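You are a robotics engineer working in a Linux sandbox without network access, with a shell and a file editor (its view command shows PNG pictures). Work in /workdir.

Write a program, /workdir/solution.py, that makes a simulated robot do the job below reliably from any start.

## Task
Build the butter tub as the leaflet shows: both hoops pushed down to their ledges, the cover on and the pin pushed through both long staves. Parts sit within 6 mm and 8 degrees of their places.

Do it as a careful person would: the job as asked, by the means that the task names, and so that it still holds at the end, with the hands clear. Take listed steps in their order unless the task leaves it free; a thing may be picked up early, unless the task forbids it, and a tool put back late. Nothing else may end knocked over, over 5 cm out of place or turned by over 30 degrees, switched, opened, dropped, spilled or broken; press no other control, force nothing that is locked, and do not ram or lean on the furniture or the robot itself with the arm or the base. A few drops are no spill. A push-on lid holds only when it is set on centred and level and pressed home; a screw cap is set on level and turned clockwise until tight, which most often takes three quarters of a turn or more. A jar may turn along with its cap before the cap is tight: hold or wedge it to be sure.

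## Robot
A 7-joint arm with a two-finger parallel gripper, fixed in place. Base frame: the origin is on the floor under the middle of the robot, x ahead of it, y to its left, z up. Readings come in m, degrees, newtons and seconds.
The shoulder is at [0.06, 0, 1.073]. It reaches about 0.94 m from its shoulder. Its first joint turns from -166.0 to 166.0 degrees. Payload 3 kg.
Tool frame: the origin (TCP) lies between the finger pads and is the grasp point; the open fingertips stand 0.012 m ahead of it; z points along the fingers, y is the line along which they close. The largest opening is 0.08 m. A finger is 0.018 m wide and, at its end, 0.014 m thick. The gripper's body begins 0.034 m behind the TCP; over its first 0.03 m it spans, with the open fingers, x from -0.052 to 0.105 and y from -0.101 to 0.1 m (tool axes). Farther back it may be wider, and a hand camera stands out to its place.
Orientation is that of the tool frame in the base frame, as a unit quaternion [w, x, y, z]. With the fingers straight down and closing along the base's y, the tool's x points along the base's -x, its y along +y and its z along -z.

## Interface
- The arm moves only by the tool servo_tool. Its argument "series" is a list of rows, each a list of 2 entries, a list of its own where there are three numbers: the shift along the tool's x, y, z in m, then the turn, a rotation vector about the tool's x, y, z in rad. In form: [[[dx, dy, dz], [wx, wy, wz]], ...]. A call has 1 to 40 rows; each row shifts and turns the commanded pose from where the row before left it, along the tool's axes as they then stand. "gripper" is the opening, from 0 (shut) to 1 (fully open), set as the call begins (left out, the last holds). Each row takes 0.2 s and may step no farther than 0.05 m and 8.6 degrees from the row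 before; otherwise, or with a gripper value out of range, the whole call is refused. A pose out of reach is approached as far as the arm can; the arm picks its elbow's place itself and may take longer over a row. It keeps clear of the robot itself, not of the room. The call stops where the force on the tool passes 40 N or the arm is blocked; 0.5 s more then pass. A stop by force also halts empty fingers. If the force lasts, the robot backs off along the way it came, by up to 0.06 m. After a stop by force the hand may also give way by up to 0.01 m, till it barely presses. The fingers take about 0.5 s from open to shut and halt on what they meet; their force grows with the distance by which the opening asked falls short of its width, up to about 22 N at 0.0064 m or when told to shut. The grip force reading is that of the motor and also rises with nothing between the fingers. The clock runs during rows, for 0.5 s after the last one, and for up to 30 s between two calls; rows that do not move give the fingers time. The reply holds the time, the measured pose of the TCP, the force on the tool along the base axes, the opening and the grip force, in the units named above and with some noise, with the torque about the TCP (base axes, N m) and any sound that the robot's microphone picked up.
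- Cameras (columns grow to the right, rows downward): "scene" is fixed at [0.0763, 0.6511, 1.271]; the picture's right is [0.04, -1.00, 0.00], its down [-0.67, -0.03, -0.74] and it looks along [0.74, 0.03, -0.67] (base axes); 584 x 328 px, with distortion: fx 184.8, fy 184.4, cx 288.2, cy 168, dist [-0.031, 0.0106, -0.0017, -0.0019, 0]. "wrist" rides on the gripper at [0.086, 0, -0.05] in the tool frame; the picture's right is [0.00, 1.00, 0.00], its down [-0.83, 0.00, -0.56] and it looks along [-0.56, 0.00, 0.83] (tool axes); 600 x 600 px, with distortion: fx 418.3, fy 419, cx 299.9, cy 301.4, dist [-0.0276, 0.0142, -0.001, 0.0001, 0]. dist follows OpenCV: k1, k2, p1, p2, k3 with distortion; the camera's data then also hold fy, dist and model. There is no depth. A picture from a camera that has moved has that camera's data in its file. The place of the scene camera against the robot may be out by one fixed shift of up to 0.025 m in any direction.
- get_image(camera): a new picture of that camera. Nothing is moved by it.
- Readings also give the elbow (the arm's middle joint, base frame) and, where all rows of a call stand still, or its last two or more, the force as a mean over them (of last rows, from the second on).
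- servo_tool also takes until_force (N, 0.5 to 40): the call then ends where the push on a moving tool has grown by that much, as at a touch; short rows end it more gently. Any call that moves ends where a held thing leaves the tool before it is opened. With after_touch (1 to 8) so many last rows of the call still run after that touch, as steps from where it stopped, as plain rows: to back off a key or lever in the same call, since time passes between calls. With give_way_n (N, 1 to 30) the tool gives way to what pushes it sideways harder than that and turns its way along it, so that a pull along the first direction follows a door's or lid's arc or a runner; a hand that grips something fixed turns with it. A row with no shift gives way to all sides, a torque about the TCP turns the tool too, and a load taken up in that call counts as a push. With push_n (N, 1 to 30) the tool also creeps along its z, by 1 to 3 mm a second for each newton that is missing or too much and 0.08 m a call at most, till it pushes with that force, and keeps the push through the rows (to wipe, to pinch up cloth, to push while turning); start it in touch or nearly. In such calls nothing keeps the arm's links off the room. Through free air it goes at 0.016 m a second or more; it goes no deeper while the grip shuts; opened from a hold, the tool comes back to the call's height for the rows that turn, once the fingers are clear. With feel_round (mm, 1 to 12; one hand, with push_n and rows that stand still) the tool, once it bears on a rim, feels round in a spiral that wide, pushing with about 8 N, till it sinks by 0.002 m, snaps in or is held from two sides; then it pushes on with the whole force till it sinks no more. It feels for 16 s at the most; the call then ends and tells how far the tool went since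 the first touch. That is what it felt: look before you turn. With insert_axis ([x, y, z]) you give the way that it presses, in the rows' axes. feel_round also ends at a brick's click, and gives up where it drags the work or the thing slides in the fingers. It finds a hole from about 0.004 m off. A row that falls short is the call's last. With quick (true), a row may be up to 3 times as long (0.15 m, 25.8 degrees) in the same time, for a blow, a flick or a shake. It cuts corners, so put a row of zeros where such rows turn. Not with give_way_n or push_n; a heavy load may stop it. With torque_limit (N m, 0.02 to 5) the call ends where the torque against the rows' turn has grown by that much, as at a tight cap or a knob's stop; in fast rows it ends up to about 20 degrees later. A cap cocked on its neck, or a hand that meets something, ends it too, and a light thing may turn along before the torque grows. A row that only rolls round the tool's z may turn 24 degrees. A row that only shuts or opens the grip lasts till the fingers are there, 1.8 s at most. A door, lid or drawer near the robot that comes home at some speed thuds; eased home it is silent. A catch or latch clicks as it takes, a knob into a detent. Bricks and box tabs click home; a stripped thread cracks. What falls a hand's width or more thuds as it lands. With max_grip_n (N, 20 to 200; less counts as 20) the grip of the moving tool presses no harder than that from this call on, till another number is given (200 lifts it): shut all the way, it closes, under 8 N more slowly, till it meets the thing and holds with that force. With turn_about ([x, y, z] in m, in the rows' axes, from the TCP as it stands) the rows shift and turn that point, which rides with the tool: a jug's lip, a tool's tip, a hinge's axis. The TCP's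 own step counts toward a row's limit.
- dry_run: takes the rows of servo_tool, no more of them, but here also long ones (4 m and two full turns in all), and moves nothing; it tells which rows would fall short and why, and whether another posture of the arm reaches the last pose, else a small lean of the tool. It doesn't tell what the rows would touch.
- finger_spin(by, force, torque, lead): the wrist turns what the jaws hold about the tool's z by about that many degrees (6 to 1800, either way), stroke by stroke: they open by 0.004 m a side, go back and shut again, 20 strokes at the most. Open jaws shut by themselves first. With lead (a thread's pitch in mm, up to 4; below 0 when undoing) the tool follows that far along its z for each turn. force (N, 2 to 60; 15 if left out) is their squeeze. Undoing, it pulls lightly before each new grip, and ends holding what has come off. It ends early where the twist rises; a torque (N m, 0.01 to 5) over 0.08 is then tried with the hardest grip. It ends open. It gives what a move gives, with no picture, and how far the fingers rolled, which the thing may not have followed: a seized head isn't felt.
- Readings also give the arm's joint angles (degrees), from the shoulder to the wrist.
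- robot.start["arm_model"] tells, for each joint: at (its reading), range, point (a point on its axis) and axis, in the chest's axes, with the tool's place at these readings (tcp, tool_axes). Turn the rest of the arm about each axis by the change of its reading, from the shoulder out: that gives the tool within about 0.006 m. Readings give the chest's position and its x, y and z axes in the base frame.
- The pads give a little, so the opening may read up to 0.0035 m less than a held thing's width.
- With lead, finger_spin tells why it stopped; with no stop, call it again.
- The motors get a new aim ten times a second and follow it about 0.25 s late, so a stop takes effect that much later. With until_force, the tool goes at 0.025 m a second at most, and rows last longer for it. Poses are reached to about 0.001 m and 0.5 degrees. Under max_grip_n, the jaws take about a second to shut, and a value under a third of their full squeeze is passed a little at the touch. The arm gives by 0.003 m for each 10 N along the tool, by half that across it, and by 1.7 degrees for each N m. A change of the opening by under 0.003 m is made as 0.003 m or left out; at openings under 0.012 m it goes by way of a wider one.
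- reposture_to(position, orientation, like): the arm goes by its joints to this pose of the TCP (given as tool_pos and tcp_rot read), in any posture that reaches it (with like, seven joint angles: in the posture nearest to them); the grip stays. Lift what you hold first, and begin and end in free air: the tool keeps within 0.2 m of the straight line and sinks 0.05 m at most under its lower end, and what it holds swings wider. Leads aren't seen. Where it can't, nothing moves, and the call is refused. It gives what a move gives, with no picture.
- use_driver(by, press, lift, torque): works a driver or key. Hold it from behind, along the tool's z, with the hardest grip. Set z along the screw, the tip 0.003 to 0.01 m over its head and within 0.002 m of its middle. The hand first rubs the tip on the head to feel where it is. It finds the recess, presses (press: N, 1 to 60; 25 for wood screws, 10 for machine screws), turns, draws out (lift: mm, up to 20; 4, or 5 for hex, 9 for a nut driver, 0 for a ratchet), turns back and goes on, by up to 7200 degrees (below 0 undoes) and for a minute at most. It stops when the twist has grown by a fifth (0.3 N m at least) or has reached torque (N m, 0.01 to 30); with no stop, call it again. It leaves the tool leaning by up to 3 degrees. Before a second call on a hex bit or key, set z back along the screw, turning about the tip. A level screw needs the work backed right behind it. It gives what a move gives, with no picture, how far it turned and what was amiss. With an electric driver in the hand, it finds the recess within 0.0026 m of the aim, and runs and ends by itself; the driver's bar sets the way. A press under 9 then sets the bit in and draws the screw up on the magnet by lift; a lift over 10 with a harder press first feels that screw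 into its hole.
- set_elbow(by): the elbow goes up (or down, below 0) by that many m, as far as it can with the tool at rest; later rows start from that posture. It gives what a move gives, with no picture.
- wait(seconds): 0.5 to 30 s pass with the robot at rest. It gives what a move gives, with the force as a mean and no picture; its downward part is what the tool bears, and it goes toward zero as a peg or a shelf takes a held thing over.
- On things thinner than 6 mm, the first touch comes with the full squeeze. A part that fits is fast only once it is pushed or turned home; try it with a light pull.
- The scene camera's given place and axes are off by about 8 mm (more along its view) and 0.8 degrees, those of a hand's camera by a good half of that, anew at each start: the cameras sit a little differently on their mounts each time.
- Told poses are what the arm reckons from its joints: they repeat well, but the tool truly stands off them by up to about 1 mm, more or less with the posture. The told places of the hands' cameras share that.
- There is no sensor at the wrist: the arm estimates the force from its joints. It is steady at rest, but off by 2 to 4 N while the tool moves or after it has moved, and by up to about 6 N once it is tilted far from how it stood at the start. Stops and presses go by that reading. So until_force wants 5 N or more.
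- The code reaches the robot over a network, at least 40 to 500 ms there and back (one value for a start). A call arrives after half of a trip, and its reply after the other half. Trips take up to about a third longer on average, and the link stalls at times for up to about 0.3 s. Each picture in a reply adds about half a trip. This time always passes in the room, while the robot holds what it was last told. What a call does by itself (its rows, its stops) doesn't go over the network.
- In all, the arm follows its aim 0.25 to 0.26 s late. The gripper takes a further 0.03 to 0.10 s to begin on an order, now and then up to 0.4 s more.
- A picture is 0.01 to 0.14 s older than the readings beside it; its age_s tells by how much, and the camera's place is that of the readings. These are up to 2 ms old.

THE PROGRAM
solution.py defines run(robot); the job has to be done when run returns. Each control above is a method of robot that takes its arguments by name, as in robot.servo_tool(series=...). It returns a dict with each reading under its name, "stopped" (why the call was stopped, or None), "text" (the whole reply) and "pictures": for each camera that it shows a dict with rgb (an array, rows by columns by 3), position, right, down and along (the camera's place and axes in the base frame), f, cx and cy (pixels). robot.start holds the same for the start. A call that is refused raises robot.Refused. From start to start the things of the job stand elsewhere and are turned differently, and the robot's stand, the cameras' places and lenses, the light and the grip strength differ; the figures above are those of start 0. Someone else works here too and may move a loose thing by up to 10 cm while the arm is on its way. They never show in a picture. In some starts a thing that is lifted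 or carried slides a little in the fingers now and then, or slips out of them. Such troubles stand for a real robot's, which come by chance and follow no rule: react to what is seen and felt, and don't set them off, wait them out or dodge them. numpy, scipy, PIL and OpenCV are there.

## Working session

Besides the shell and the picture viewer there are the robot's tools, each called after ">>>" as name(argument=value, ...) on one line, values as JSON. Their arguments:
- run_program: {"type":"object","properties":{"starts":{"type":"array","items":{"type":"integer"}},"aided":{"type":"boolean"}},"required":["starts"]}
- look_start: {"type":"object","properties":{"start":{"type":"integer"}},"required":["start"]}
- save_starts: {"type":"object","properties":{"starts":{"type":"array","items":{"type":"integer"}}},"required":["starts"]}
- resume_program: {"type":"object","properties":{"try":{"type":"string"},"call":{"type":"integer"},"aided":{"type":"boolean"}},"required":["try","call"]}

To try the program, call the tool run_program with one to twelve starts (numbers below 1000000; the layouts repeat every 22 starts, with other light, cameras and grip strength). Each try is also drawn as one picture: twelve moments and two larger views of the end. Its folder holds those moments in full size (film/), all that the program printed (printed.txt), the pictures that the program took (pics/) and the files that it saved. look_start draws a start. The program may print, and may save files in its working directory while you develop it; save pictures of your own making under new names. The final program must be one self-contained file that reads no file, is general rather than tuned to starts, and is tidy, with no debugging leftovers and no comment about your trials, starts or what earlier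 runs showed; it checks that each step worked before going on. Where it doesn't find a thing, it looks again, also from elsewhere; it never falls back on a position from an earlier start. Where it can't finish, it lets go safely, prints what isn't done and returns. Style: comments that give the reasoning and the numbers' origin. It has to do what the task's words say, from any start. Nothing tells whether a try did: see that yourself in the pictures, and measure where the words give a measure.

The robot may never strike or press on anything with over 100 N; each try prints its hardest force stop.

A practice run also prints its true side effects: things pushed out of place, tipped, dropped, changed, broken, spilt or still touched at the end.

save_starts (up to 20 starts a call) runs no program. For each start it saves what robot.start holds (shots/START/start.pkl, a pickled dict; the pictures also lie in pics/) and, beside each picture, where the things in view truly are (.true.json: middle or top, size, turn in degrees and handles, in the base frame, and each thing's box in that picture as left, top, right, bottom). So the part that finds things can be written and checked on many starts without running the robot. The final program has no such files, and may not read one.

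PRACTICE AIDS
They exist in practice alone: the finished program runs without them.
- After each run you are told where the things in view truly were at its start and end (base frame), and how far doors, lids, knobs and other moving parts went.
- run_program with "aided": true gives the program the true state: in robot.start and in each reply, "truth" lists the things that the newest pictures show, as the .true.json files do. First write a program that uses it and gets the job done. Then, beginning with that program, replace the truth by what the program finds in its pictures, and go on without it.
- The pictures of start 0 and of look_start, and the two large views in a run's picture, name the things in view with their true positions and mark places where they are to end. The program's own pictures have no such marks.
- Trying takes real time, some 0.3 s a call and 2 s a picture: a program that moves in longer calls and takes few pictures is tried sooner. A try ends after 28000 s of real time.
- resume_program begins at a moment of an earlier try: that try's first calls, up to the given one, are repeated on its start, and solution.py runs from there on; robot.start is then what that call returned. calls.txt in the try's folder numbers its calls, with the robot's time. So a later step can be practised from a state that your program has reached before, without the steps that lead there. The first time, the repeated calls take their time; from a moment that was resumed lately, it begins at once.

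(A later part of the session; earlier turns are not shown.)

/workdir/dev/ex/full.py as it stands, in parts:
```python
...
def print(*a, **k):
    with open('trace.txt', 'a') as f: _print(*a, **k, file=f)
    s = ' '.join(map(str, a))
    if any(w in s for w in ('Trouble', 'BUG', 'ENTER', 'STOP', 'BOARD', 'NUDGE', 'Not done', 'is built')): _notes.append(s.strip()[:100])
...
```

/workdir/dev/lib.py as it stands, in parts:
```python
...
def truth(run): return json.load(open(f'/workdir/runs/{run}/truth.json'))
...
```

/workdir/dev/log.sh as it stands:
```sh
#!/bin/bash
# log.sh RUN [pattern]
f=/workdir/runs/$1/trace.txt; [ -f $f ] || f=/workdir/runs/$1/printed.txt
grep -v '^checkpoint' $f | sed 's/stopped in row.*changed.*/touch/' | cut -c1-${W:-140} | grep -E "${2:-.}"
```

```bash
cd /workdir/dev; W=190 ./log.sh 049_start284 | awk -F'[][ ]' '{print}' | sed -n '/^\[6[0-9][0-9] /,/^\[80[0-9] /p' | head -120
```

```text
[612 t944 c115] MOVE short stave (-210,5,63) up [0. 0. 1.] -> 6 (-51,-40,67) c2.6
   update short stave True s0.81 2 [ 0.3 -0.4 -0.1] [-0.1 -0.   0.1]
  take w8 at [  4.   8. 121.] way [ 0.  0. -1.] down -1.00 
   glance [ 0.  -0.  -0.1]
   held s0.67   [629 t967 c116] in hand gap 7.0 True [-0.8 -0.   0.4] [ 0.   0.4 -1.1]
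   held s0.66   [635 t977 c117] in hand gap 7.0 True [-0.9  0.2 -0.4] [ 1.1  0.2 -0.4]
   tub True s0.45 [0.1 0.3 0. ] [ 0.  0. -0.]
   feel short 41.2 F [ 2.3  3.3 -0.5] touch
  [637 t985 c117] ENTER FAILED
   held s0.62   [642 t990 c118] in hand gap 7.0 True [ 0.7  0.2 -0.1] [ 0.  -0.1 -0.1]
   tub True s0.46 [-0.2 -0.1  0. ] [ 0.  0. -0.]
   feel short 41.0 F [1.9 1.9 1.2] touch
  [644 t998 c118] ENTER FAILED
   held s0.65   [647 t1000 c118] in hand gap 7.0 True [-0.   0.4 -0.1] [ 0.1 -0.2 -0.1]
   tub True s0.48 [0.2 0.  0. ] [ 0.  0. -0.]
   feel short 40.6 F [1.7 2.9 0.6] touch
  [649 t1008 c118] ENTER FAILED
   held s0.65   [652 t1010 c119] in hand gap 7.0 True [-0.8 -0.2  0.2] [-0.   0.2 -0. ]
   tub True s0.47 [0.2 0.2 0. ] [0. 0. 0.]
   feel short 41.4 F [1.8 0.7 0.4] touch
  [654 t1018 c119] ENTER FAILED
   held s0.66   [656 t1019 c119] in hand gap 7.0 True [-0.  -0.2 -0.1] [0.  0.1 0.2]
   tub True s0.45 [-0.3 -0.   0. ] [ 0.  0. -0.]
   feel short 41.1 F [2.  0.8 0.8] touch
  [658 t1027 c119] ENTER FAILED
   held s0.64   [660 t1028 c120] in hand gap 7.0 True [ 0.2  0.6 -0. ] [ 0.1 -0.  -0. ]
   tub True s0.47 [ 0.1 -0.1  0. ] [0. 0. 0.]
   feel short 41.2 F [0.6 3.2 1.3] touch
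  [662 t1036 c120] ENTER FAILED
[662 t1036 c120] Trouble: the short stave does not go in
   held s0.67   [668 t1046 c121] in hand gap 7.0 True [ 0.5 -0.5  0. ] [-0.1  0.  -0. ]
   tub True s0.55 [-0.1 -0.4  0. ] [ 0.  -0.   0.1]
   tub True s0.56 [-0.  0.  0.] [-0.  -0.   0.1]
  TUB doubt [5] 0:0.58(-1.3,2.7) 1:0.64(-1.3,1.0) 2:0.73(-0.6,0.8) 3:0.32(-0.3,2.2) 4:0.60(-1.1,0.4) 5:0.66(-1.1,2.1)
   tub True s0.56 [-0.1  0.   0. ] [-0. -0.  0.]
   tub True s0.58 [-0.  0.  0.] [-0. -0.  0.]
  TUB doubt [] 0:0.69(-1.2,1.3) 1:0.77(-1.4,0.8) 2:0.74(-0.6,0.3) 3:0.61(-0.9,0.4) 4:0.38(-1.4,-0.8) 5:0.52(-1.2,0.5)
   update light hoop True s0.68 6 [0.  0.2 0. ] [ 0.1  0.  -0. ]
   update short stave True s0.68 3 [-0.  -0.1  0.1] [ 0.1  0.4 -0.2]
   update short stave True s0.69 4 [-0.1  0.5 -0.1] [ 0.1  0.1 -0.1]
   update pin True s0.68 6 [-0.  -0.1  0.2] [ 0.   0.1 -0.5]
[701 t1087 c125] SEARCH 7 missing {'short stave': 1} strays 1 UNSEEN [('short stave', [-34.0, -29.0, 88.0], 0)] UNTRUE []
[701 t1087 c134] MOVE short stave (-217,-63,7) up [1.   0.01 0.01] -> slide 0 (-139,-78,7) cinf
   update short stave True s0.80 2 [-0.  -0.2 -0.2] [-0.1 -0.3  0.6]
   glance [-0.1  0.3  0.3]
   feel short 10.4 F [0.6 1.8 0.2] touch
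   feel short 4.7 F [-0.5  6.2 11.7] None
   update short stave True s0.79 2 [-0.2 -1.8  0.4] [-0.5  0.   0.1]
[726 t1135 c143] MOVE short stave (-139,-80,7) up [ 1. -0.  0.] -> None (290,-75,7) c3.7
   update short stave True s0.79 2 [0. 0. 0.] [ 0. -0. -0.]
  take w42 at [14.  0. 40.] way [-1.  0. -0.] down -1.00 
   glance [0.  0.1 0. ]
   held s0.76   [739 t1163 c144] in hand gap 40.6 True [0.3 1.2 0.4] [-0.1 -0.1  0. ]
   held s0.86   [745 t1176 c145] in hand gap 40.6 True [-0.  -0.5  0.3] [-0.  -0.1 -0.1]
   feel short 3.8 F [1.9 1.7 0.5] touch
[748 t1185 c154] MOVE short stave (-328,70,6) up [-0.99  0.1  -0.07] -> slide 0 (-311,87,6) cinf
   update short stave True s0.69 2 [-0.4 -0.2  0.3] [-0.1  0.2 -0.9]
   glance [ 0.2  0.1 -0.3]
   feel short 8.0 F [0.9 1.3 2.8] touch
   feel short 4.4 F [-2.5  0.9 10. ] None
   update short stave True s0.64 2 [ 1.5 -0.9 -2.3] [-0.6 -0.8  5.3]
[775 t1233 c165] MOVE dark hoop (425,-117,9) up [ 0. -0.  1.] -> None (165,-150,8) c3.7
   update dark hoop True s0.72 2 [-0.2  0.2 -0.2] [-0.2  0.2 -0. ]
  take w5 at [66.  0. 21.] way [ 0.  0. -1.] down -1.00 
   glance [-0.   0.1  0.2]
   held s0.70   [795 t1274 c166] in hand gap 3.6 True [ 0.8 -0.2  0.2] [ 0.4  0.1 -0. ]
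   held s0.73   [798 t1277 c166] in hand gap 3.6 True [-0.7  0.2 -0.2] [-0.  -0.1  0. ]
   feel short 4.3 F [0.4 1.7 0.4] touch
[801 t1286 c176] MOVE dark hoop (165,-151,9) up [0. 0. 1.] -> None (365,-150,9) c3.8
```

```bash
cd /workdir/dev; cat src/86_hand.py
```

```text
# ------------------------------------------------------------------ handling the parts


class Hand:
    """Takes, carries, sets down and slides parts. Each step is checked by touch or by sight."""

    def __init__(self, scene):
        self.scene, self.arm = scene, scene.arm
        self.part = self.grip = self.width = None       # what it holds, and that part's pose in the tool frame

    @property
    def boxes(self):
        held = placed(self.grip, self.part.shape.boxes) if self.part else NO_BOXES
        return np.concatenate([hand_boxes(self.arm.opening), held])

    def go(self, q, goal):
        travel(self.arm, q, goal, self.boxes, self.scene.obstacles(self.part))

    def back_out(self):
        """If the hand stands so tightly that no way up is clear, it feels its way to where there is the most room."""
        arm, tool, obstacles = self.arm, self.boxes, self.scene.obstacles(self.part)
        if room_on_way(arm.q, tool, obstacles) > 0.02 or len(ways_up(arm.q, tool, obstacles)) > 1:
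            return
        steps = [rise * UP + 0.06 * level_dir(a * DEG) for rise in (0.02, 0.1) for a in range(0, 360, 45)] + [0.1 * UP]
        ways = [follow(arm.q, between(arm.T, shifted(arm.T, step), 0.02, 1)) for step in steps]
        merits = [-np.inf if way is None else room_on_way(way[-1], tool, obstacles) + 3 * room_on_way(way, tool, obstacles)
                  for way in ways]
        arm.feel(shifted(arm.T, steps[np.argmax(merits)]), force=8)

    def glance(self, part, views):
        """A last look, for someone may have moved the part meanwhile. Gives the small motion by which its pose changed."""
        scene, view, before = self.scene, self.arm.picture(), part.T
        here = scene.refit(part, [view], (4, 3, 2))
        if here.shown > 150 and (here.score < 0.3 or norm(here.middle - part.middle) > 6 * MM):
            scene.views = []
            raise Trouble(f"the {part.shape.name} seems to have moved")
        part.T = scene.refit(part, views + [view], (3, 2, 2)).T
        scene.views = []
        return part.T @ inv(before)

    def take(self, part, hold, views):
        arm = self.arm
        opening = opening_for(hold.width, PLAY)
        arm.grip(opening)
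        # A symmetric part is from now on reckoned in the turn for which the grasp was planned.
        part.failed, part.T = [inv(hold.T) @ part.T @ T for T in part.failed], hold.T
        goal = hold.T @ hold.grasp
        part.failed.append(hold.grasp)      # till it has been set down well
        self.go(hold.q_empty, shifted(goal, hold.way))
        goal = self.glance(part, views) @ goal
        # Where the bite is small, the fingertips go on till they feel what the part lies on.
        deeper = 2.5 * MM * hold.shallow
        arm.servo(shifted(goal, hold.way))
        if arm.feel(goal, shifted(goal, -deeper * UP)) < deeper + 2.5 * MM:
            arm.grip(0)
            self.width = hold.width
            if self.is_gripping():
                self.part, self.grip = part, inv(arm.T) @ part.T
                return self.lift(hold)
            arm.grip(opening)
        arm.feel(shifted(goal, hold.way), force=15)
        raise Trouble(f"the fingers did not get hold of the {part.shape.name}")

    def is_gripping(self):
        # The pads give by up to 3.5 mm.
        return max(self.width - 5 * MM, 0.35 * self.width) < self.arm.opening < self.width + 2.5 * MM

    def lift(self, hold):
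        """Lift the part free, and see that it still sits well enough in the fingers to be carried."""
        arm, part, start, way, gripped = self.arm, self.part, self.arm.T, hold.laden[-1], self.grip
        if arm.feel(shifted(start, 0.3 * way), force=14) > 4 * MM and self.is_gripping():
            arm.servo(start)
            self.let_go(hold.way)
            raise Trouble(f"the {part.shape.name} is caught on something")
        arm.servo(shifted(start, way), step=0.015)
        if not self.measure():
            arm.feel(start, force=6)
            self.let_go(hold.way)
            self.scene.look_round(part.middle)
            raise Trouble(f"the {part.shape.name} was not to be seen in the fingers")
        if apart(inv(gripped), inv(self.grip))[0] > 6 * MM and point_gaps(arm.T[None, :3, 3], part.boxes).min() > 3 * MM:
            raise Trouble(f"the {part.shape.name} has slid to the ends of the fingers")

    def measure(self):
        """See how the part sits in the fingers, for it may slide or swing. Gives the view, if it shows that."""
        arm, part, view = self.arm, self.part, self.arm.picture(with_fingers=True)
        if not self.is_gripping():
            self.part = None
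            self.scene.forget(part)
            self.let_go(0.03 * UP)
            self.scene.look_round(arm.T[:3, 3], 0.16)
            raise Trouble(f"the {part.shape.name} slipped out of the fingers")
        cover = np.concatenate([placed(arm.T, grown(fingers(arm.opening + MM), -0.5 * MM)), solid(self.scene.built.values())])
        held = held_pose(part.shape, arm.T, self.grip, view, cover)
        if held:
            if part.shape is PIN:       # its roll cannot be seen
                held.T = pose(axes(held.T[:3, 2], (arm.T @ self.grip)[:3, 0]), held.T[:3, 3])
            self.grip, part.T = inv(arm.T) @ held.T, held.T
        return held and view

    def best_drop(self, places):
        """The best hold in which the part, as it sits in the fingers, can be brought to one of the places; or None."""
        arm, obstacles = self.arm, self.scene.obstacles(self.part)
        grasp = Grasps(inv(self.grip)[None], np.array([self.width]), np.zeros(1), np.zeros(1), np.zeros(1, bool))
        for squeeze in (0, 1.5 * MM, 3 * MM):
            ends = drops(self.part.shape, grasp, places, obstacles, squeeze)
            for hold in ends:       # once the hand is there, it had better stay
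                hold.cost -= close_to(shifted(hold.T, hold.laden[-1]), arm.T @ self.grip, 0.03, 15 * DEG)
            for _ in range(6):
                plan = cheapest([ends], obstacles)
                if not plan:
                    break
                if route(arm.q, plan[0].q_laden, self.boxes, obstacles) is not None:
                    return plan[0]
                ends.remove(plan[0])
        return None

    def bring(self, places):
        """Carry the part to where the way into the best of the places begins; gives the hold and a view from there.

        If it has slid on the way, the hand may have to stand otherwise, so that is planned anew.
        """
        for allowed in (2, 2, 4, 5):
            grip, hold = self.grip, self.best_drop(places)
            if not hold:
                break
            try:
                self.go(hold.q_laden, shifted(hold.T @ hold.grasp, hold.laden[-1]))
            finally:
                view = self.measure()
            if not view:
                break
            if close_to(grip, self.grip, allowed * MM, allowed * DEG):
                return hold, view
        raise Trouble(f"held as it is, the {self.part.shape.name} cannot be put there")

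    def put(self, places):
        """Set the part down in one of the places, and let go once it is felt to rest there. Gives the place."""
        arm, part = self.arm, self.part
        # If it catches on an edge, it tries a little to each side.
        for aside in ((0, 0), (0, 0), (1.5, 0), (-1.5, 0), (0, 1.5), (0, -1.5)):
            hold, view = self.bring(places)
            place, places = hold.place, [hold.place]
            if place.frame is self.scene.board:
                self.scene.refit_board([view], self.in_front())
            elif not self.sees_tub(view):
                raise Trouble("the tub is not where it was")
            if self.enter(place, pose(p=(*np.multiply(aside, MM), 0)) @ inv(place.T) @ hold.T):
                held = arm.T @ self.grip
                part.T, part.failed = shifted(held, (place.T[2, 3] - held[2, 3]) * UP), []
                self.let_go(hold.way)
                return place
        self.scene.misses.append(places[0].T[:3, 3])
        raise Trouble(f"the {part.shape.name} does not go in")

    def in_front(self):
        """The boxes of the fingers and the held part, which hide some of the camera's view."""
        self.part.T = self.arm.T @ self.grip
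        return grown(np.concatenate([placed(self.arm.T, fingers(self.arm.opening)), self.part.boxes]), MM)

    def sees_tub(self, view):
        return self.scene.refit_tub([view], self.in_front())

    def enter(self, place, local):
        """Lead the held part to this pose in the place's frame. If it does not get there, lead it out again and give False."""
        arm, back = self.arm, unit(place.entry[0])
        offsets, passed, start, tub_seen = place.entry[::-1] + [np.zeros(3)], [arm.aim], place.frame.middle, True
        for leg in list(zip(offsets, offsets[1:])) if place.watched else [offsets]:
            last, grip = leg[-1] is offsets[-1], self.grip
            way = [shifted(place.T @ local @ inv(grip), offset) for offset in leg]
            arm.feel(*way, shifted(way[-1], -last * place.beyond * back), force=place.force if last else 6, step=0.004)
            passed += [T for T in way[:-1] if place.watched or dot(T[:3, 3] - arm.T[:3, 3], back) > -MM]
            off = arm.T[:3, 3] - way[-1][:3, 3]
            if place.slack < dot(off, back) < place.guided:
                # It binds. Drawn out again, it might take the tub along, so it gets a firmer push and is left to settle.
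                arm.feel(way[-1], force=12, step=0.004)
                return True
            if dot(off, back) > place.slack or norm(np.cross(off, back)) > 3 * MM or not self.is_gripping():
                break
            if place.watched and not (last and place.beyond):       # a touch in the right place needs no look
                view = arm.picture(with_fingers=True) if norm(leg[-1]) < place.hidden else self.measure()
                tub_seen = not view or self.sees_tub(view)
                pushed = dot(start - place.frame.middle, unit(leg[0] - leg[1]))
                if not tub_seen or pushed > 3 * MM or not close_to(grip, self.grip, 5 * MM, 4 * DEG):
                    break
        else:
            return True
        arm.feel(*passed[::-1], force=15)
        if not tub_seen:
            raise Trouble("the tub has moved")
        return False

    def put_anyhow(self):
        """However the part may hang, lower it over the roomiest spot in reach till it touches, and let go."""
        arm, scene = self.arm, self.scene
        x, y = np.meshgrid(np.arange(-0.36, 0.37, 0.03), np.arange(-0.15, 0.06, 0.03))
        spots = apply(scene.board.T, np.c_[x.ravel(), y.ravel(), 0 * x.ravel()])
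        tall = boxes_of(p for p in scene.parts(self.part) if p is scene.tub or p.middle[2] > scene.floor + 0.05)
        low = np.concatenate([scene.board.boxes[1:], boxes_of(scene.parts(self.part, scene.board))])
        merit = (np.minimum(point_gaps(spots, np.concatenate([scene.clutter, tall])).min(1), 0.2)
                 + np.minimum(point_gaps(spots, low).min(1), 0.1)
                 - np.maximum(0, out_from_shoulder(spots) - 0.62) - 0.1 * norm(spots - arm.T[:3, 3], axis=1))
        spot = spots[merit.argmax()]
        above = pose(axes(-UP, arm.T[:3, 0] - arm.T[:3, 2]), spot + 0.2 * UP)
        try:
            options = np.concatenate([postures(above @ pose(rot(2, a * DEG)))[:1] for a in range(0, 360, 45)])
            q = options[np.abs(options - arm.q).max(1).argmin()]
            self.go(q, tool_pose(q))
        finally:
            arm.feel(shifted(arm.T, (spot[2] + 0.012 - arm.T[2, 3]) * UP), force=6)
            scene.forget(self.part)
            self.let_go(0.06 * UP)
        scene.look_round(spot)

    def let_go(self, way):
        self.arm.grip(opening_for(self.width, RELEASE))
        self.part = None
        self.arm.feel(shifted(self.arm.aim, way), force=15)

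    def withdraw(self):
        """End with an empty hand, clear of the work."""
        if self.part:
            self.put_anyhow()
        if self.scene.board:
            self.scene.rise()

    def straighten(self, stave, place):
        """Close the fingers round the top of a leaning stave, where that top belongs."""
        arm, play = self.arm, 0.013
        grasps = grasps_of(stave.shape)
        grasps = grasps[(grasps.width < 9 * MM) & (grasps.T[:, 2, 2] < -0.97)]
        obstacles = self.scene.obstacles(stave)
        plan = cheapest([holds(place.T, grasps, play, [MM * UP], obstacles)], obstacles)
        if plan:
            goal, self.width = place.T @ plan[0].grasp, plan[0].width
            arm.grip(opening_for(self.width, play))
            self.go(plan[0].q_empty, shifted(goal, plan[0].way))
            if arm.feel(goal) < 2.5 * MM:
                arm.grip(0)
                stave.T = place.T
            self.let_go(plan[0].way)

    def push_hoop(self, shape, sides):
        """Push a hoop down from one of these sides. Gives how far over its ledge it stays, or None if there is no way."""
        arm, found = self.arm, pushing_way(self.scene, shape, sides)
        if not found:
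            return None
        q, above, home = found
        arm.grip(0)
        self.go(q, above)
        arm.feel(shifted(home, -7 * MM * UP), force=10, step=0.004)
        height = arm.T[2, 3] - home[2, 3] + 1.5 * MM        # the pads and the ledge give by that much
        arm.servo(above)
        return height

    def come_over(self, move, found, views):
        """Bring the shut fingers over the start of the path that was found for a slide or a push; gives that path."""
        self.scene.slides.append((move.part.T, move.end))
        if not found:
            raise Trouble(f"the fingers cannot get at the {move.part.shape.name} to move it")
        q, path = found
        self.arm.grip(0)
        self.go(q, shifted(path[0], 0.04 * UP))
        self.glance(move.part, views)
        return path

    def nudge(self, move, views):
        """Set the shut fingers down behind a lying part and push it, till it is there or meets something."""
        arm, part, way = self.arm, move.part, unit(move.step)
        path = self.come_over(move, nudging_path(self.scene, part, move.step), views)
        if arm.feel(path[0]) < 2 * MM:
            arm.feel(path[-1])
            part.T = shifted(part.T, max(0, dot(arm.T[:3, 3] - path[0, :3, 3], way) - NUDGE_GAP) * way)
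        arm.feel(shifted(arm.T, 0.04 * UP - NUDGE_GAP * way), force=15)
        self.scene.look_round(part.middle)

    def slide(self, move, views):
        """Press the shut fingertips on a lying part, whose pads grip better than wood on wood, and slide it."""
        arm, part = self.arm, move.part
        path = self.come_over(move, sliding_path(self.scene, part, move.motions), views)
        arm.feel(shifted(path[0], -7 * MM * UP), force=6, step=0.004)
        height = arm.T[2, 3] - path[0, 2, 3]
        if abs(height) < 6 * MM:
            if move.sinks:
                arm.servo(rest=3, push_n=8)
                arm.servo(*shifted(path[1:], height * UP), step=0.003, turn=2 * DEG, push_n=8, until_force=9)
            else:
                # The arm gives by 3 mm for each 10 N, so this presses with about 10 N.
                pressed = shifted(path, (height - 3 * MM) * UP)
                arm.servo(pressed[0])
                arm.feel(*pressed[1:], force=15)
        arm.aim = arm.T
        done = norm((arm.T[:3, 3] - path[-1, :3, 3])[:2]) < 0.01
        part.T = move.end if done else pose(arm.T[:3, :3], np.r_[arm.T[:2, 3], path[0, 2, 3]]) @ inv(path[0]) @ part.T
        arm.servo(shifted(arm.T, 0.04 * UP))
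        self.scene.check(part)


def held_pose(shape, tool, grip, view, cover):
    """The held part as fitted to one view, from its last grip and from ways in which it may have slipped; or None."""
    def attempt(T, reaches):
        return rate(fit(Part(shape, T), [view], cover, reaches, LOOSE / 4), [view], cover)

    def slipped(swings, tilts, shifts):
        return np.array([tool @ pose(rot(1, swing * DEG) @ rot(0, tilt * DEG), (x * MM, 0, z * MM)) @ grip
                         for swing, tilt, (x, z) in product(swings, tilts, shifts)])

    def likeliest(guesses, count):
        i = np.flatnonzero(shape.crease)[::2]
        along = shape.along[i] @ np.swapaxes(guesses[:, :3, :3], 1, 2)
        value, shown = view.evidence(apply(guesses, shape.points[i]), along, view.broad_edges())
        merit = np.minimum(value, 1).sum(1) / (shown.sum(1) + 0.3 * len(i))
        return [attempt(T, (8, 5, 3, 2, 2)) for T in guesses[np.argsort(-merit)[:count]]]

    def best(fits, least):
        # The part has to lie between the pads.
        fits = [f for f in fits if f.score > least and point_gaps(apply(tool, [0.008 * UP]), f.boxes).min() < 0.011]
        return likeliest_fit(fits, tool @ grip)

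    close = [attempt(tool @ grip, reaches) for reaches in ((4, 3, 2, 2), (12, 8, 5, 3, 2, 2))]
    if shape in STAVES and not best(close, 0.78):
        # It may roll over its bevels, and at its end near the camera a millimetre is a dozen pixels.
        close += [attempt(tool @ grip @ nudged(np.eye(4), shape.middle, np.array([0, 0, along * MM, 0, 0, roll * DEG])),
                          (30, 20, 14, 9, 6, 4, 3, 2, 2)) for roll in (0, -7, 7, -14, 14, -21, 21) for along in (0, -2.5, 2.5)]
    if not best(close, 0.66):
        down = -tool[2, [0, 2]]
        shifts = [d * down + step for d in range(0, 25, 3) for step in ((0, 0), (3, 0), (-3, 0), (0, 3), (0, -3))]
        close += likeliest(slipped(range(-9, 10, 3), range(-8, 9, 2), shifts), 20)
    if not best(close, 0.55):
        shifts = list(product(range(-15, 16, 3), repeat=2))
        close += [f for f in likeliest(slipped(np.arange(-90, 91, 2.5), [0], shifts), 15) if f.score > 0.6]
    return best(close, 0.45) or best([f for f in close if apart(f.T, tool @ grip)[0] < 2 * MM], 0.3)
```

View /workdir/runs/049_start284/film.png

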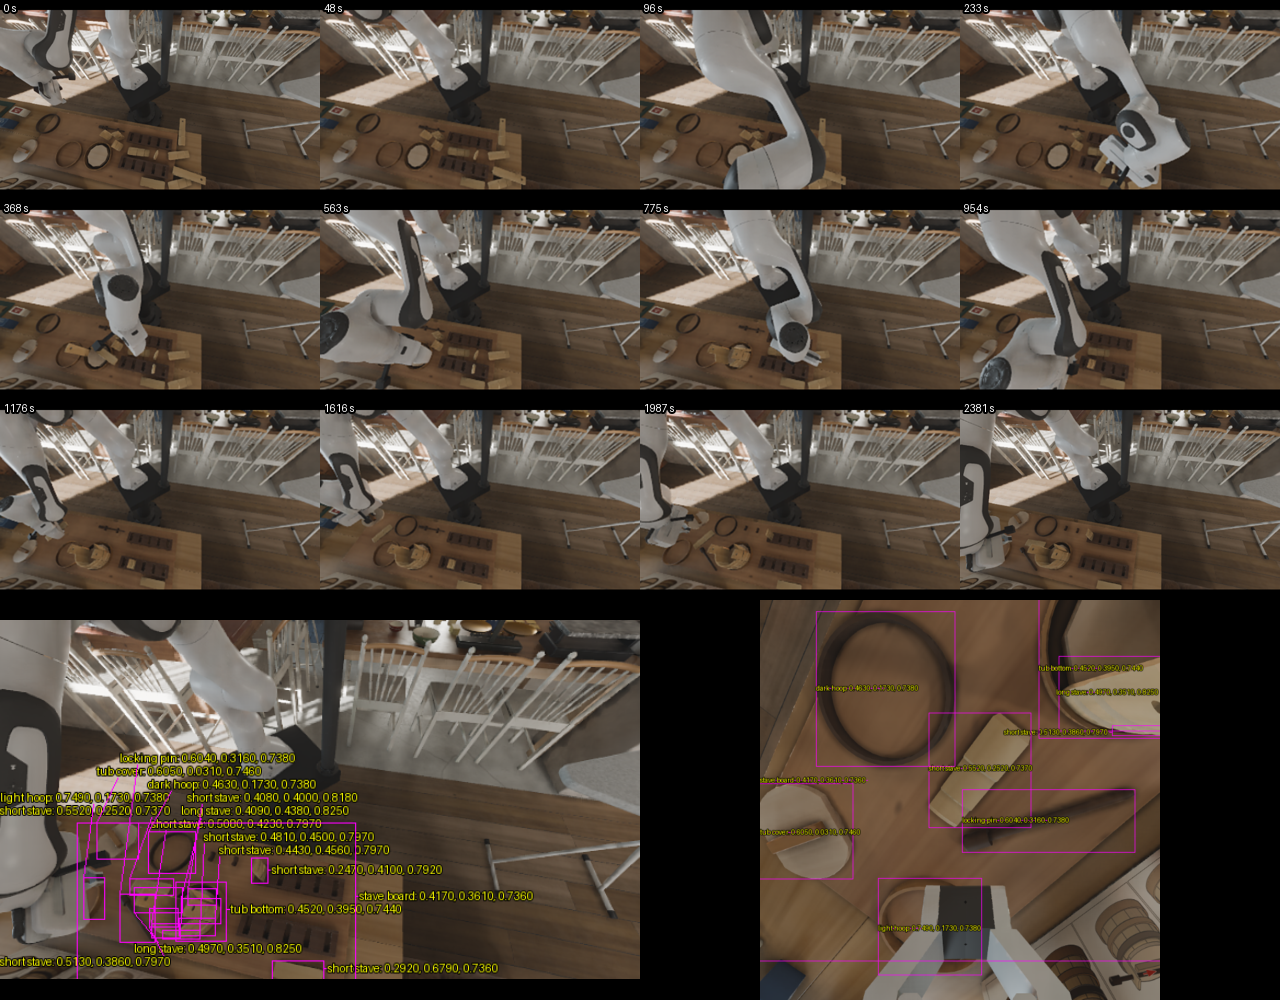

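```bash
cd /workdir/dev; grep -n get_image ../runs/049_start284/calls.txt | awk '{print $1}' | cut -d: -f2 | awk '$1>600 && $1<705' | tr '\n' ' '; cat v.py; cat tr.py; sed -n '660,675p' ../runs/049_start284/calls.txt | cut -c1-200
```

```text
603 609 615 618 622 629 635 642 647 652 656 660 668 674 677 680 683 686 689 692 695 698 701 from lib import *
run=sys.argv[1]; m=picmap(run)
ims=[]
for c in sys.argv[2:]:
    im=cv2.imread(f'/workdir/runs/{run}/pics/{m[int(c)]:03d}_wrist.png'); cv2.putText(im,c,(5,25),0,0.8,(0,0,255),2); ims.append(im)
mont(ims,3,'/workdir/pics/a.png',1,0.75 if len(ims)>2 else 1)
import json,sys,numpy as np
run=sys.argv[1]; names=sys.argv[2:]; last={}
for l in open(f'/workdir/runs/{run}/truth.txt'):
    n,T=json.loads(l)
    for x in T:
        if any(k in x['name'] for k in names):
            c=np.r_[x['centre'],x['yaw']/500]
            if x['name'] not in last or np.abs(c-last[x['name']][1]).max()>0.0025:
                print('seen',last.get(x['name'],[0,0,0])[2],'->',n,x['name'],x['centre'],x['yaw']); last[x['name']]=[n,c,n]
            last[x['name']][2]=n
660 1028.4 s get_image
661 1033.3 s servo_tool
662 1036.4 s servo_tool
663 1038.0 s servo_tool
664 1040.6 s reposture_to
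665 1043.2 s reposture_to
666 1044.7 s servo_tool
667 1045.6 s servo_tool
668 1045.8 s get_image
669 1049.7 s servo_tool
670 1050.8 s servo_tool
671 1053.6 s servo_tool
672 1055.6 s servo_tool
673 1056.5 s servo_tool
674 1056.6 s get_image
675 1061.0 s reposture_to
```

```bash
cd /workdir/dev; cat src/70_scene.py
```

```text
# ------------------------------------------------------------------ what stands where

KIT = {LONG: 2, SHORT: 8, LIGHT_HOOP: 1, DARK_HOOP: 1, COVER: 1, PIN: 1}
STAVES, HOOPS = (LONG, SHORT), (LIGHT_HOOP, DARK_HOOP)
RACKS_MIDDLE = np.array([np.mean(RACK_SLOTS), np.mean(RACK_ROWS), 0]) * MM
HOOPED_LEAN = -0.7      # degrees; a hoop draws the staves in till their joints are shut


def stave_for(k):
    """The kind of stave that belongs in the k-th of the ten places round the tub."""
    return SHORT if k % 5 else LONG


def below(z):
    return np.array([box((-2000, 2000), (-2000, 2000), (z / MM - 300, z / MM))])


def sliding_in(views):
    """The stiffness for a fit of something that slides on a level. A single view cannot tell a turn."""
    return SLIDING * [1, 1, 1, 1, 1, 1 if len(views) > 1 else 1e4]


def out_from_shoulder(points):
    return norm((points - SHOULDER)[..., :2], axis=-1)


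class Scene:
    """The parts as last seen, and the ways to look at them."""

    def __init__(self, arm):
        self.arm = arm
        self.tub = self.board = self.leaflet = None
        self.surveyed = False
        self.loose = []             # parts that lie about
        self.built = {}             # parts in their places, by the place's name
        self.pushed = set()         # the kinds of hoop that were felt on their ledges
        self.strays = np.zeros((0, 2, 3))       # edges of whatever else stands up from the table
        self.phantoms = []          # finds that close looks did not bear out
        self.slides = []            # from and to which poses parts were to be slid or pushed; none is made twice
        self.misses = []            # where a part would not go down
        self.rounds = 0             # how often it has looked round again
        self.views = []             # pictures taken since the hand last touched anything
        # Till the table is known, the hand keeps above the height at which it started.
        self.unknown = below(min(arm.T[2, 3] - 0.04, SHOULDER[2] - 0.06))

    @property
    def floor(self):
        return self.tub.T[2, 3] - BOARD_THICKNESS

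    @property
    def clutter(self):
        return np.concatenate([NO_BOXES] + [post(line, self.floor) for line in self.strays])

    def parts(self, *without):
        fixtures = [p for p in (self.tub, self.board, self.leaflet) if p]
        return [p for p in fixtures + self.loose + list(self.built.values()) if p not in without]

    def obstacles(self, *without):
        table = below(self.floor) if self.board else NO_BOXES
        return np.concatenate([ROBOT_BULK, table, self.unknown, self.clutter, boxes_of(self.parts(*without))])

    def missing(self, shape):
        return KIT[shape] - sum(p.shape is shape for p in self.parts())

    def on_board(self, *point):
        return apply(self.board.T, point)

    def look(self, eye, target, rolls=None):
        view = look(self.arm, eye, target, self.obstacles(), rolls)
        if view:
            self.views.append(view)
        return view

    def find_tub(self):
        """Sweep the hand camera round from on high till it shows the tub's bottom."""
        tub = spot_tub(self.arm.picture())
        self.arm.servo(shifted(self.arm.T, max(0.03, SHOULDER[2] + 0.02 - self.arm.T[2, 3]) * UP))
        for reach, azimuth in [(r, a * DEG) for r in (0.55, 0.35, 0.75) for a in (20, 60, 100, -20, -60, -100)]:
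            if tub.score > 0.55:
                break
            way = level_dir(azimuth)
            view = self.look(SHOULDER + 0.75 * reach * way + 0.16 * UP, SHOULDER + reach * way - 0.35 * UP)
            tub = spot_tub(view) if view else tub
        if tub.score <= 0.55:
            raise Trouble("the tub's bottom is not to be seen")
        self.tub = tub

    def find_board(self):
        """See the tub from several sides, which gives a first calibration; then find the board."""
        tub = self.tub
        # The leaflet on its stand is the tallest thing near the work, at 0.26 m.
        self.unknown = below(tub.T[2, 3] + 0.265)
        inward = heading(SHOULDER - tub.middle) + 0.4 * np.sin(2 * self.rounds)
        sightings = []
        for side, lean, roll in ((0, 0.17, 0), (75, 0.15, 70), (-75, 0.15, -70), (0, 0.01, 130), (0, 0.06, -130)):
            eye = tub.middle + lean * level_dir(inward + side * DEG) + 0.35 * UP
            view = self.look(eye, tub.middle, (roll + np.array([0, -25, 25, -50, 50])) * DEG)
            own = view and spot_tub(view)
            if own and own.score > 0.5 and norm(own.middle - tub.middle) < 0.15:
                own.T = nearest_turn(own.T, (sightings[0][2] if sightings else own).T, 36 * DEG)
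                sightings.append((0, view, own))
        if len(sightings) < 3:
            self.rounds += 1
            raise Trouble("the tub's bottom is not to be seen from enough sides")
        tub.T = sightings[0][2].T
        calibrate(self.arm.calibration, [tub], sightings)
        self.views = [view for _, view, _ in sightings]
        self.board = find_board(tub, self.views)
        if not self.board:
            self.rounds += 1
            raise Trouble("the board is not to be seen")
        tub.T = nearest_turn(tub.T, self.board.T, 36 * DEG)

    def recalibrate(self, views):
        """Many views of the racks and the tub fix the camera's place to a few tenths of a millimetre."""
        for reaches in ((10, 7, 4, 2), (7, 4, 2), (5, 3, 2)):
            parts = [self.tub, self.board]
            sightings = [(k, view, rate(fit(Part(p.shape, p.T), [view], reaches=reaches, stiffness=LOOSE / 4), [view]))
                         for k, p in enumerate(parts) for view in views]
            calibrate(self.arm.calibration, parts, [s for s in sightings if s[2].score > 0.3])

    def scan(self, stations):
        """Look from each station; each later round stands 0.04 m off to another side."""
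        aside = 0.04 * level_dir(2.4 * self.rounds) * (self.rounds > 0)
        for eye, target in stations:
            self.look(self.on_board(*eye) + aside, self.on_board(*target))

    def survey(self):
        """Look over the whole board and find the kit's parts and all that stands about."""
        self.find_tub()
        self.find_board()
        self.scan(RIGHT_STATIONS)
        self.recalibrate(self.views)
        self.leaflet = find_leaflet(space_lines(self.views, self.floor, self.floor + 0.3)[0], self.board)
        if self.leaflet:
            self.unknown = below(self.floor + 0.2)      # a long stave may stand anywhere
        self.scan(STAVE_STATIONS)
        self.recalibrate(self.views)
        self.search(self.views)
        self.comb()
        self.unknown, self.surveyed = NO_BOXES, True

    def comb(self):
        """The hand could run into a stave that stands unseen, so missing ones are sought first, most where odd edges show."""
        spots = [self.on_board(x, y, 0) for x, y in product((-0.47, -0.33, -0.19, -0.05), (-0.13, 0.05))]
        while spots and any(self.missing(shape) > 0 for shape in STAVES):
            hints = np.concatenate([self.strays.reshape(-1, 3), [part.middle for part in self.parts()]])
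            spots.sort(key=lambda spot: np.exp(-(norm((hints - spot)[:, :2], axis=1) / 0.1) ** 2).sum())
            self.look_round(spots.pop(), 0.16)

    def search(self, views):
        """Find the missing parts in these views; what else stands up in them is kept as clutter."""
        lines, votes = space_lines(views, self.floor - 4 * MM, self.floor + 0.3)
        near = (np.abs(apply(inv(self.board.T), lines.mean(1))[:, :2] - (-0.05, 0)) < (0.7, 0.35)).all(1)
        lines, votes = lines[near], votes[near]
        for shape, x in product((LIGHT_HOOP, DARK_HOOP, COVER), (0.3, -0.3)):
            if self.missing(shape):
                self.adopt([find_flat(shape, views, self.parts(), self.on_board(x, 0, 0), 0.38, self.floor)])
        wanted = self.missing(LONG) + self.missing(SHORT)
        if wanted > 0:
            x, y = np.meshgrid(np.arange(-0.66, 0.36, 0.003), np.arange(-0.26, 0.26, 0.003))
            grid = np.float32(apply(self.board.T, np.dstack([x, y, 0 * x])))
            self.adopt(find_staves(lines, views, self.parts(), self.floor, grid, wanted))
        if self.missing(PIN):
            self.adopt(find_pins(views, self.parts(), self.board))
        odd = (votes >= 3) & (lines[..., 2].max(1) > self.floor + 0.025) & unexplained(lines, self.parts(), 6 * MM)
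        unseen = sum(view.shows(self.strays.mean(1)) for view in views) < 4
        self.strays = np.concatenate([lines[odd], self.strays[unseen & unexplained(self.strays, self.parts(), 6 * MM)]])

    def adopt(self, finds):
        """Take finds for parts of the kit. One that has proved false before has to be very clear."""
        for part in filter(None, finds):
            refuted = any(p.shape is part.shape and norm(p.middle - part.middle) < 0.015 for p in self.phantoms)
            if (part.shape in STAVES or self.missing(part.shape)) and (part.score > 0.55 or not refuted):
                self.loose.append(part)

    def review(self, views):
        """Bring the known parts up to date with these views, forget those that have gone, and seek the missing."""
        self.refit_board(showing(views, self.on_board(*RACKS_MIDDLE), 4))
        near = showing(views, self.tub.middle + 0.1 * UP, 7)
        if len(near) > 2:
            for k in self.review_tub(near, 0.2):
                if LIGHT_HOOP not in self.built:        # staves within a hoop cannot go anywhere
                    self.forget(self.built[k])
        for part in self.loose + [self.built[shape] for shape in (COVER, PIN) if shape in self.built]:
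            near = showing(views, part.middle, 6)
            if len(near) > 2 and not self.update(part, near, 0.36):
                self.forget(part)
        if len(views) > 2:
            self.search(views)
        self.sort_out()

    def review_tub(self, views, least):
        """Refit the tub, its staves and its hoops; gives the places of the staves that the views do not bear out."""
        found, doubtful = self.refit_tub(views), []
        # Staves that have settled in the groove may turn that fit by 2 degrees, so the floor counts more while it shows.
        bottom = self.refit(self.tub, views, (5, 3, 2, 2), SLIDING)
        if bottom.score > 0.45 and not self.pushed:
            self.tub.T = bottom.T
        for k in (0, 5) if COVER in self.built else range(10):
            shape, stave = stave_for(k), self.built.get(k)
            if stave or self.missing(shape):
                cover = near_boxes(self.tub, views, solid(self.parts(stave)))
                fits = [rate(fit(Part(self.crown(k), groove_place(self, k, lean).T), views, cover, (5, 3, 2), SLIDING), views, cover)
                        for lean in ([HOOPED_LEAN] if self.pushed else (0, 2, -2, -4, -6, -8))]
                # An empty place scores about 0.1, a stave 0.4 to 0.8. Most staves stand upright.
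                crown = max(fits, key=lambda f: f.score + 0.1 * (f is fits[0]))
                if crown.score > (least if stave else 0.4):
                    self.built[k] = stave = stave or Part(shape, crown.T)
                    stave.T, stave.score = crown.T, crown.score
                elif stave and crown.shown > 150:
                    doubtful.append(k)
        for shape in self.pushed:
            hoop = self.built[shape]
            hoop.T = self.tub.T @ pose(p=HOME[shape] * UP)
            hoop.T = self.refit(hoop, views, (3, 2), SLIDING).T
        if not self.refit_tub(views) and not found:
            raise Trouble("the tub is not to be seen")
        return doubtful

    def sort_out(self):
        """Parts that have come to their places count as built, and those that have left them as loose."""
        others = self.loose + [self.built.pop(shape) for shape in (COVER, PIN) if shape in self.built]
        self.loose = []
        for part in others:
            name = place_of(self, part)
            if name is None or name in self.built:
                self.loose.append(part)
            else:
                self.built[name] = part

    def forget(self, part):
        self.loose = [p for p in self.loose if p is not part]
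        self.built = {name: p for name, p in self.built.items() if p is not part}

    def rise(self):
        """Go up out of the work, and keep above it: a long stave may stand anywhere now."""
        self.views = []
        if self.arm.T[2, 3] < self.floor + 0.2:
            self.arm.feel(shifted(self.arm.T, (self.floor + 0.22 - self.arm.T[2, 3]) * UP), force=12, step=0.02)
        self.unknown = below(self.floor + 0.2)

    def look_round(self, point, wide=0.13):
        """Look at a place from all sides, from above anything that may stand there now."""
        self.rise()
        middle = np.r_[point[:2], self.floor + 0.02]
        start = heading(self.arm.T[:3, 3] - middle)
        for k in range(7):
            way = level_dir(start + k * 2 * np.pi / 7)
            self.look(middle + wide * way + 0.31 * UP, middle + 0.25 * wide * way)
        self.review(self.views)
        self.unknown = NO_BOXES

    def look_into_tub(self):
        """Three pictures from above, which show the tops of all the staves; once there are hoops, more from the side."""
        top = self.tub.T[:3, 3] + SHORT_TOP * UP
        start, wide = heading(self.arm.T[:3, 3] - top), 0.14 if self.pushed else 0.09
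        eyes = [top + wide * level_dir(start + k * 120 * DEG) + 0.21 * UP for k in range(3)]
        return list(filter(None, (self.look(eye, top - 0.02 * UP) for eye in eyes)))

    def look_at_holes(self):
        """Fit the long staves to pictures from where the pin comes, which show both holes."""
        holes = apply(self.tub.T, HOLE_HEIGHT * UP)
        eyes = [holes + self.tub.T[:3, :3] @ (0.15 * level_dir(a * DEG) + 0.09 * UP) for a in (-30, 0, 30)]
        views = list(filter(None, (self.look(eye, holes) for eye in eyes)))
        if len(views) > 1:
            self.review_tub(views, 0.3)
            for k in (0, 5):
                stave = self.built[k]
                crown = fit(Part(self.crown(k), stave.T), views, solid(self.parts(stave)), (4, 3, 2, 2), LEVEL)
                stave.T = crown.T if norm(crown.middle - stave.middle) < 2.5 * MM else stave.T

    def look_everywhere(self):
        self.rise()
        self.rounds += 1
        self.scan(RIGHT_STATIONS + STAVE_STATIONS)
        self.review(self.views)
        self.unknown = NO_BOXES

    def inspect(self, part, count=2, distance=0.22):
        """Take close pictures of a part from sides that show much of it and lie well apart."""
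        ways = np.array([np.cos(e) * level_dir(a) + np.sin(e) * UP
                         for e in (48 * DEG, 68 * DEG) for a in np.arange(10) * 36 * DEG])
        eyes = part.middle + distance * ways
        points, cover = apply(part.T, part.shape.points[::4]), boxes_of(self.parts(part, self.board, self.tub))
        merit = np.array([1 - hidden(eye, points, cover).mean() for eye in eyes])
        merit += 0.4 * np.abs(ways @ part.T[:3, 0]) * (part.shape in STAVES) - 8 * np.maximum(0, out_from_shoulder(eyes) - 0.7)
        views = []
        for _ in range(count + 3):
            spread = np.min([angle_between(ways, v.eye - part.middle) for v in views] + [np.full(len(ways), 45 * DEG)], 0)
            k = np.argmax(merit + 1.5 * spread - 0.4 * norm(eyes - self.arm.T[:3, 3], axis=1))
            merit[k] = -np.inf
            views += filter(None, [self.look(eyes[k], part.middle)])
            if len(views) == count:
                break
        return views

    def refit(self, part, views, reaches=(5, 3, 2, 2), stiffness=LOOSE):
        """A copy of the part fitted to the views, with the other parts in the way."""
        cover = near_boxes(part, views, solid(self.parts(part)))
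        return rate(fit(Part(part.shape, part.T), views, cover, reaches, stiffness), views, cover)

    def stand_under(self, shape, T):
        """The height of what an upright stave stands on. Its steps look alike, so pictures alone may miss it by 3 mm."""
        foot = T[:3, 3]
        if shape not in STAVES or T[2, 2] < np.cos(8 * DEG):
            return None
        in_tub = norm((foot - self.tub.T[:3, 3])[:2]) < 0.07
        height = self.floor + BOARD_THICKNESS * within(apply(inv(self.board.T), foot), BOARD_AREA) + GROOVE_FLOOR * in_tub
        return height if abs(foot[2] - height) < 7 * MM else None

    def sunken(self, part):
        """Whether the part would reach into the board or the table, by more than a fit can be off."""
        points = apply(part.T, part.shape.points)
        ground = self.floor + BOARD_THICKNESS * within(apply(inv(self.board.T), points), BOARD_AREA, 6 * MM)
        return (points[:, 2] < ground - 4.5 * MM).any()

    def update(self, part, views, least=0.42):
        """Fit a part anew from where it was; False if the views do not bear it out there or close by."""
        cover = near_boxes(part, views, solid(self.parts(part)))

        def attempt(T, reaches):
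            stand = self.stand_under(part.shape, T)
            if stand is None:
                return rate(fit(Part(part.shape, T), views, cover, reaches), views, cover)
            return rate(fit(Part(part.shape, shifted(T, (stand - T[2, 3]) * UP)), views, cover, reaches, STANDING), views, cover)

        fits = [attempt(part.T, (3, 2, 2)), attempt(part.T, (10, 7, 4, 3, 2, 2))]
        if max(f.score for f in fits) < 0.66:
            steps = [d * MM * axis for axis in part.T[:3, :3].T for d in (-7, 7)]
            steps += [d * MM * part.T[:3, 0 if part.shape is COVER else 2] for d in (-28, -16, 16, 28)]
            fits += ([way(part.T, views, cover) for way in (pin_by_tone, pin_by_edges)] if part.shape is PIN
                     else [attempt(shifted(part.T, step), (8, 5, 3, 2, 2)) for step in steps])
        best = likeliest_fit([f for f in fits if not self.sunken(f)], part.T)
        if best and part.shape in STAVES and part in self.loose and len(views) > 1:
            turned = best_turn(best, views, cover)
            best = turned if turned.gain > 1.1 * best.gain and not self.sunken(turned) else best
        if best and best.score > least:
            part.T, part.score = best.T, best.score
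            return True
        # A part that the others hide cannot be said to have gone.
        return attempt(part.T, ()).shown < 60 * len(views)

    def crown(self, k):
        return crown_shape(stave_for(k), tuple(side for side in (-1, 1) if (k + side) % 10 not in self.built))

    def whole_tub(self):
        """The tub's bottom and what shows of the parts on it, as one part. A hoop counts once it is down."""
        own = inv(self.tub.T)
        parts = {name: p for name, p in self.built.items() if name not in HOOPS or name in self.pushed}
        edges = [carried(own @ p.T, (self.crown(name) if p.shape in STAVES else p.shape).edges) for name, p in parts.items()
                 if p.shape is not SHORT or COVER not in parts]
        return Part(Shape("tub", edges + [BOTTOM.edges], BOTTOM.boxes, placed(own, solid([self.tub, *parts.values()]))), self.tub.T)

    def refit_tub(self, views, cover=NO_BOXES):
        """The tub slides on the board at a nudge, and what is built on it goes along. False if it is not found.

        A single view, half filled by the held part, can only follow a shift of up to 3 mm; several find the tub farther off.
        """
        whole, several = self.whole_tub(), len(views) > 1
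        cover = np.concatenate([cover, near_boxes(whole, views, solid(self.loose))])

        def attempt(T):
            return rate(fit(Part(whole.shape, T), views, cover, (5, 4, 3, 2, 2), sliding_in(views)), views, cover)

        tub = attempt(whole.T)
        if tub.shown < 400:
            return True
        if tub.score < (0.3 if several else 0.45):
            rivals = map(attempt, slid_poses(whole, views, 0.12 if several else 0.03, 32 * DEG * several))
            tub = max([tub, *rivals], key=lambda p: p.score + (0.04 if tub.score < 0.3 else 0.08) * (p is tub))
        if not self.built:      # the floor's ten flats look alike
            tub.T = nearest_turn(tub.T, self.board.T, 36 * DEG)
        self.tub.score = tub.score
        if tub.score < 0.22 if several else tub.score < 0.13 or norm(tub.middle - whole.middle) > 3 * MM:
            return False
        for part in self.built.values():
            part.T = tub.T @ inv(self.tub.T) @ part.T
        self.tub.T = tub.T
        return True

    def refit_board(self, views, cover=NO_BOXES):
        """The board, too, may be pushed along with all that lies on it. It is known by its racks, if they are near."""
        board, cover = self.board, np.concatenate([cover, solid(self.parts(self.board))])
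        views = [view for view in views if norm(view.eye - self.on_board(*RACKS_MIDDLE)) < 0.42]

        def attempt(T, reaches=(8, 5, 3, 2, 2)):
            return rate(fit(Part(RACKS, T), views, cover, reaches, sliding_in(views)), views, cover)

        unmoved = views and attempt(board.T, ())
        if not views or unmoved.shown < 800 or unmoved.score > 0.5:
            return
        racks = attempt(board.T)
        if racks.score < 0.45:      # by less than half the slots' spacing, since they look alike
            racks = max([racks] + [attempt(T) for T in slid_poses(unmoved, views, 0.026, 3 * DEG)], key=lambda p: p.gain)
        points = RACKS.points[np.concatenate([seen(unmoved, view, cover) for view in views])]
        moved = norm(apply(racks.T, points) - apply(unmoved.T, points), axis=1).mean()
        if racks.score > max(0.45, unmoved.score + 0.15) and moved > 1.5 * MM:
            # A small shift may be an old one, and the tub is looked at far more often than the racks.
            kept = [self.leaflet] + [self.tub, *self.built.values()] * int(moved < 3 * MM)
            motion = racks.T @ inv(board.T)
            for part in [p for p in self.parts(*kept) if within(apply(inv(board.T), p.middle), BOARD_AREA)]:
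                part.T = motion @ part.T

    def check(self, part):
        """Look closely at a part, unless that has just been done; if it has gone, look for it."""
        close = [v for v in self.views if norm(v.eye - part.middle) < 0.28 and angle_between(v.T[:3, 2], part.middle - v.eye) < 15 * DEG]
        views = close if len(close) > 1 else self.inspect(part)
        self.refit_board(views)
        if len(views) > 1 and self.update(part, views):
            part.doubts = 0
            return views
        part.doubts += 1
        if part.doubts > 1:
            self.forget(part)
            self.phantoms.append(part)
        self.look_round(part.middle)
        raise Trouble(f"the {part.shape.name} was not where it had been seen")


def post(line, floor):
    """A box from the table up to a line in space."""
    way = (line[1] - line[0]) * [1, 1, 0]
    half = norm(way) / 2 / MM + 3
    return placed(pose(rot(2, heading(way)), (*line.mean(0)[:2], floor)),
                  np.array([box((-half, half), (-3, 3), (0, (line[:, 2].max() - floor) / MM + 2))]))


# Eye and target in the board's frame. These show the leaflet's stand and what lies right of the tub.
RIGHT_STATIONS = ([((x, -0.08, 0.39), (0.9 * x, 0.16, 0.03)) for x in (0.0, 0.15, 0.3, 0.45)]
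                  + [((x, -0.2, 0.36), (0.9 * x + 0.05, -0.1, 0)) for x in (0.55, 0.42)]
                  + [((x, -0.26, 0.37), (x + 0.03, -0.08, 0)) for x in (0.28, 0.12)])
# Slanting views from the front and along the racks, which show standing
# staves, and views from above. Neighbours are some 0.13 m apart, so that each place is in five or more of them.
STAVE_STATIONS = ([((x, -0.34, 0.31), (x - 0.02, -0.06, 0.02)) for x in (0.0, -0.14, -0.28, -0.42)]
                  + [((-0.58, -0.22, 0.33), (-0.42, -0.06, 0.02))]
                  + [((x, -0.1, 0.37), (x - 0.03, -0.04, 0)) for x in (-0.52, -0.39, -0.26, -0.13)]
                  + [((-0.06, 0.0, 0.3), (-0.28, 0.0, 0.02))]
                  + [((x, 0.06, 0.35), (x - 0.03, 0.05, 0)) for x in (-0.18, -0.31, -0.44)]
                  + [((-0.5, 0.0, 0.31), (-0.26, 0.0, 0.02))])
```

```bash
cd /workdir/dev; python v.py 049_start284 603 635 660 668 674 677 683 689 695; sed -n '636,638p;661,667p' ../runs/049_start284/calls.txt; python - <<'EOF'
import json
for l in open('/workdir/runs/049_start284/truth.txt'):
    n,T=json.loads(l)
    if 595<=n<=705:
        print(n,[(x['name'][0],x['centre'],x.get('tilt')) for x in T if 'stave' in x['name'] and 'board' not in x['name'] and abs(x['centre'][0]-0.42)<0.05 and abs(x['centre'][1]-0.39)<0.035])
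EOF
```

```text
636 981.8 s servo_tool
637 985.0 s servo_tool
638 986.4 s servo_tool
661 1033.3 s servo_tool
662 1036.4 s servo_tool
663 1038.0 s servo_tool
664 1040.6 s reposture_to
665 1043.2 s reposture_to
666 1044.7 s servo_tool
667 1045.6 s servo_tool
596 [('s', [0.403, 0.406, 0.819], 10)]
603 [('s', [0.403, 0.406, 0.819], 10)]
609 [('s', [0.403, 0.406, 0.819], 10)]
615 [('s', [0.403, 0.406, 0.819], 10)]
618 [('s', [0.403, 0.406, 0.819], 10)]
622 [('s', [0.403, 0.406, 0.819], 10)]
629 [('s', [0.403, 0.406, 0.819], 10)]
635 [('s', [0.372, 0.407, 0.887], 2), ('s', [0.403, 0.406, 0.819], 10)]
642 [('s', [0.372, 0.406, 0.887], 2), ('s', [0.407, 0.4, 0.818], 0)]
647 [('s', [0.371, 0.406, 0.886], 2), ('s', [0.408, 0.4, 0.818], 0)]
652 [('s', [0.372, 0.406, 0.887], 2), ('s', [0.408, 0.4, 0.818], 0)]
656 [('s', [0.373, 0.406, 0.887], 2), ('s', [0.408, 0.4, 0.818], 0)]
660 [('s', [0.372, 0.405, 0.887], 2), ('s', [0.408, 0.4, 0.818], 0)]
668 [('s', [0.408, 0.4, 0.818], 0)]
674 [('s', [0.408, 0.4, 0.818], 0)]
677 [('s', [0.408, 0.4, 0.818], 0)]
680 [('s', [0.408, 0.4, 0.818], 0)]
683 [('s', [0.408, 0.4, 0.818], 0)]
686 [('s', [0.408, 0.4, 0.818], 0)]
689 [('s', [0.408, 0.4, 0.818], 0)]
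692 [('s', [0.408, 0.4, 0.818], 0)]
695 [('s', [0.408, 0.4, 0.818], 0)]
698 [('s', [0.408, 0.4, 0.818], 0)]
701 [('s', [0.408, 0.4, 0.818], 0)]
705 [('s', [0.408, 0.4, 0.818], 0)]
```

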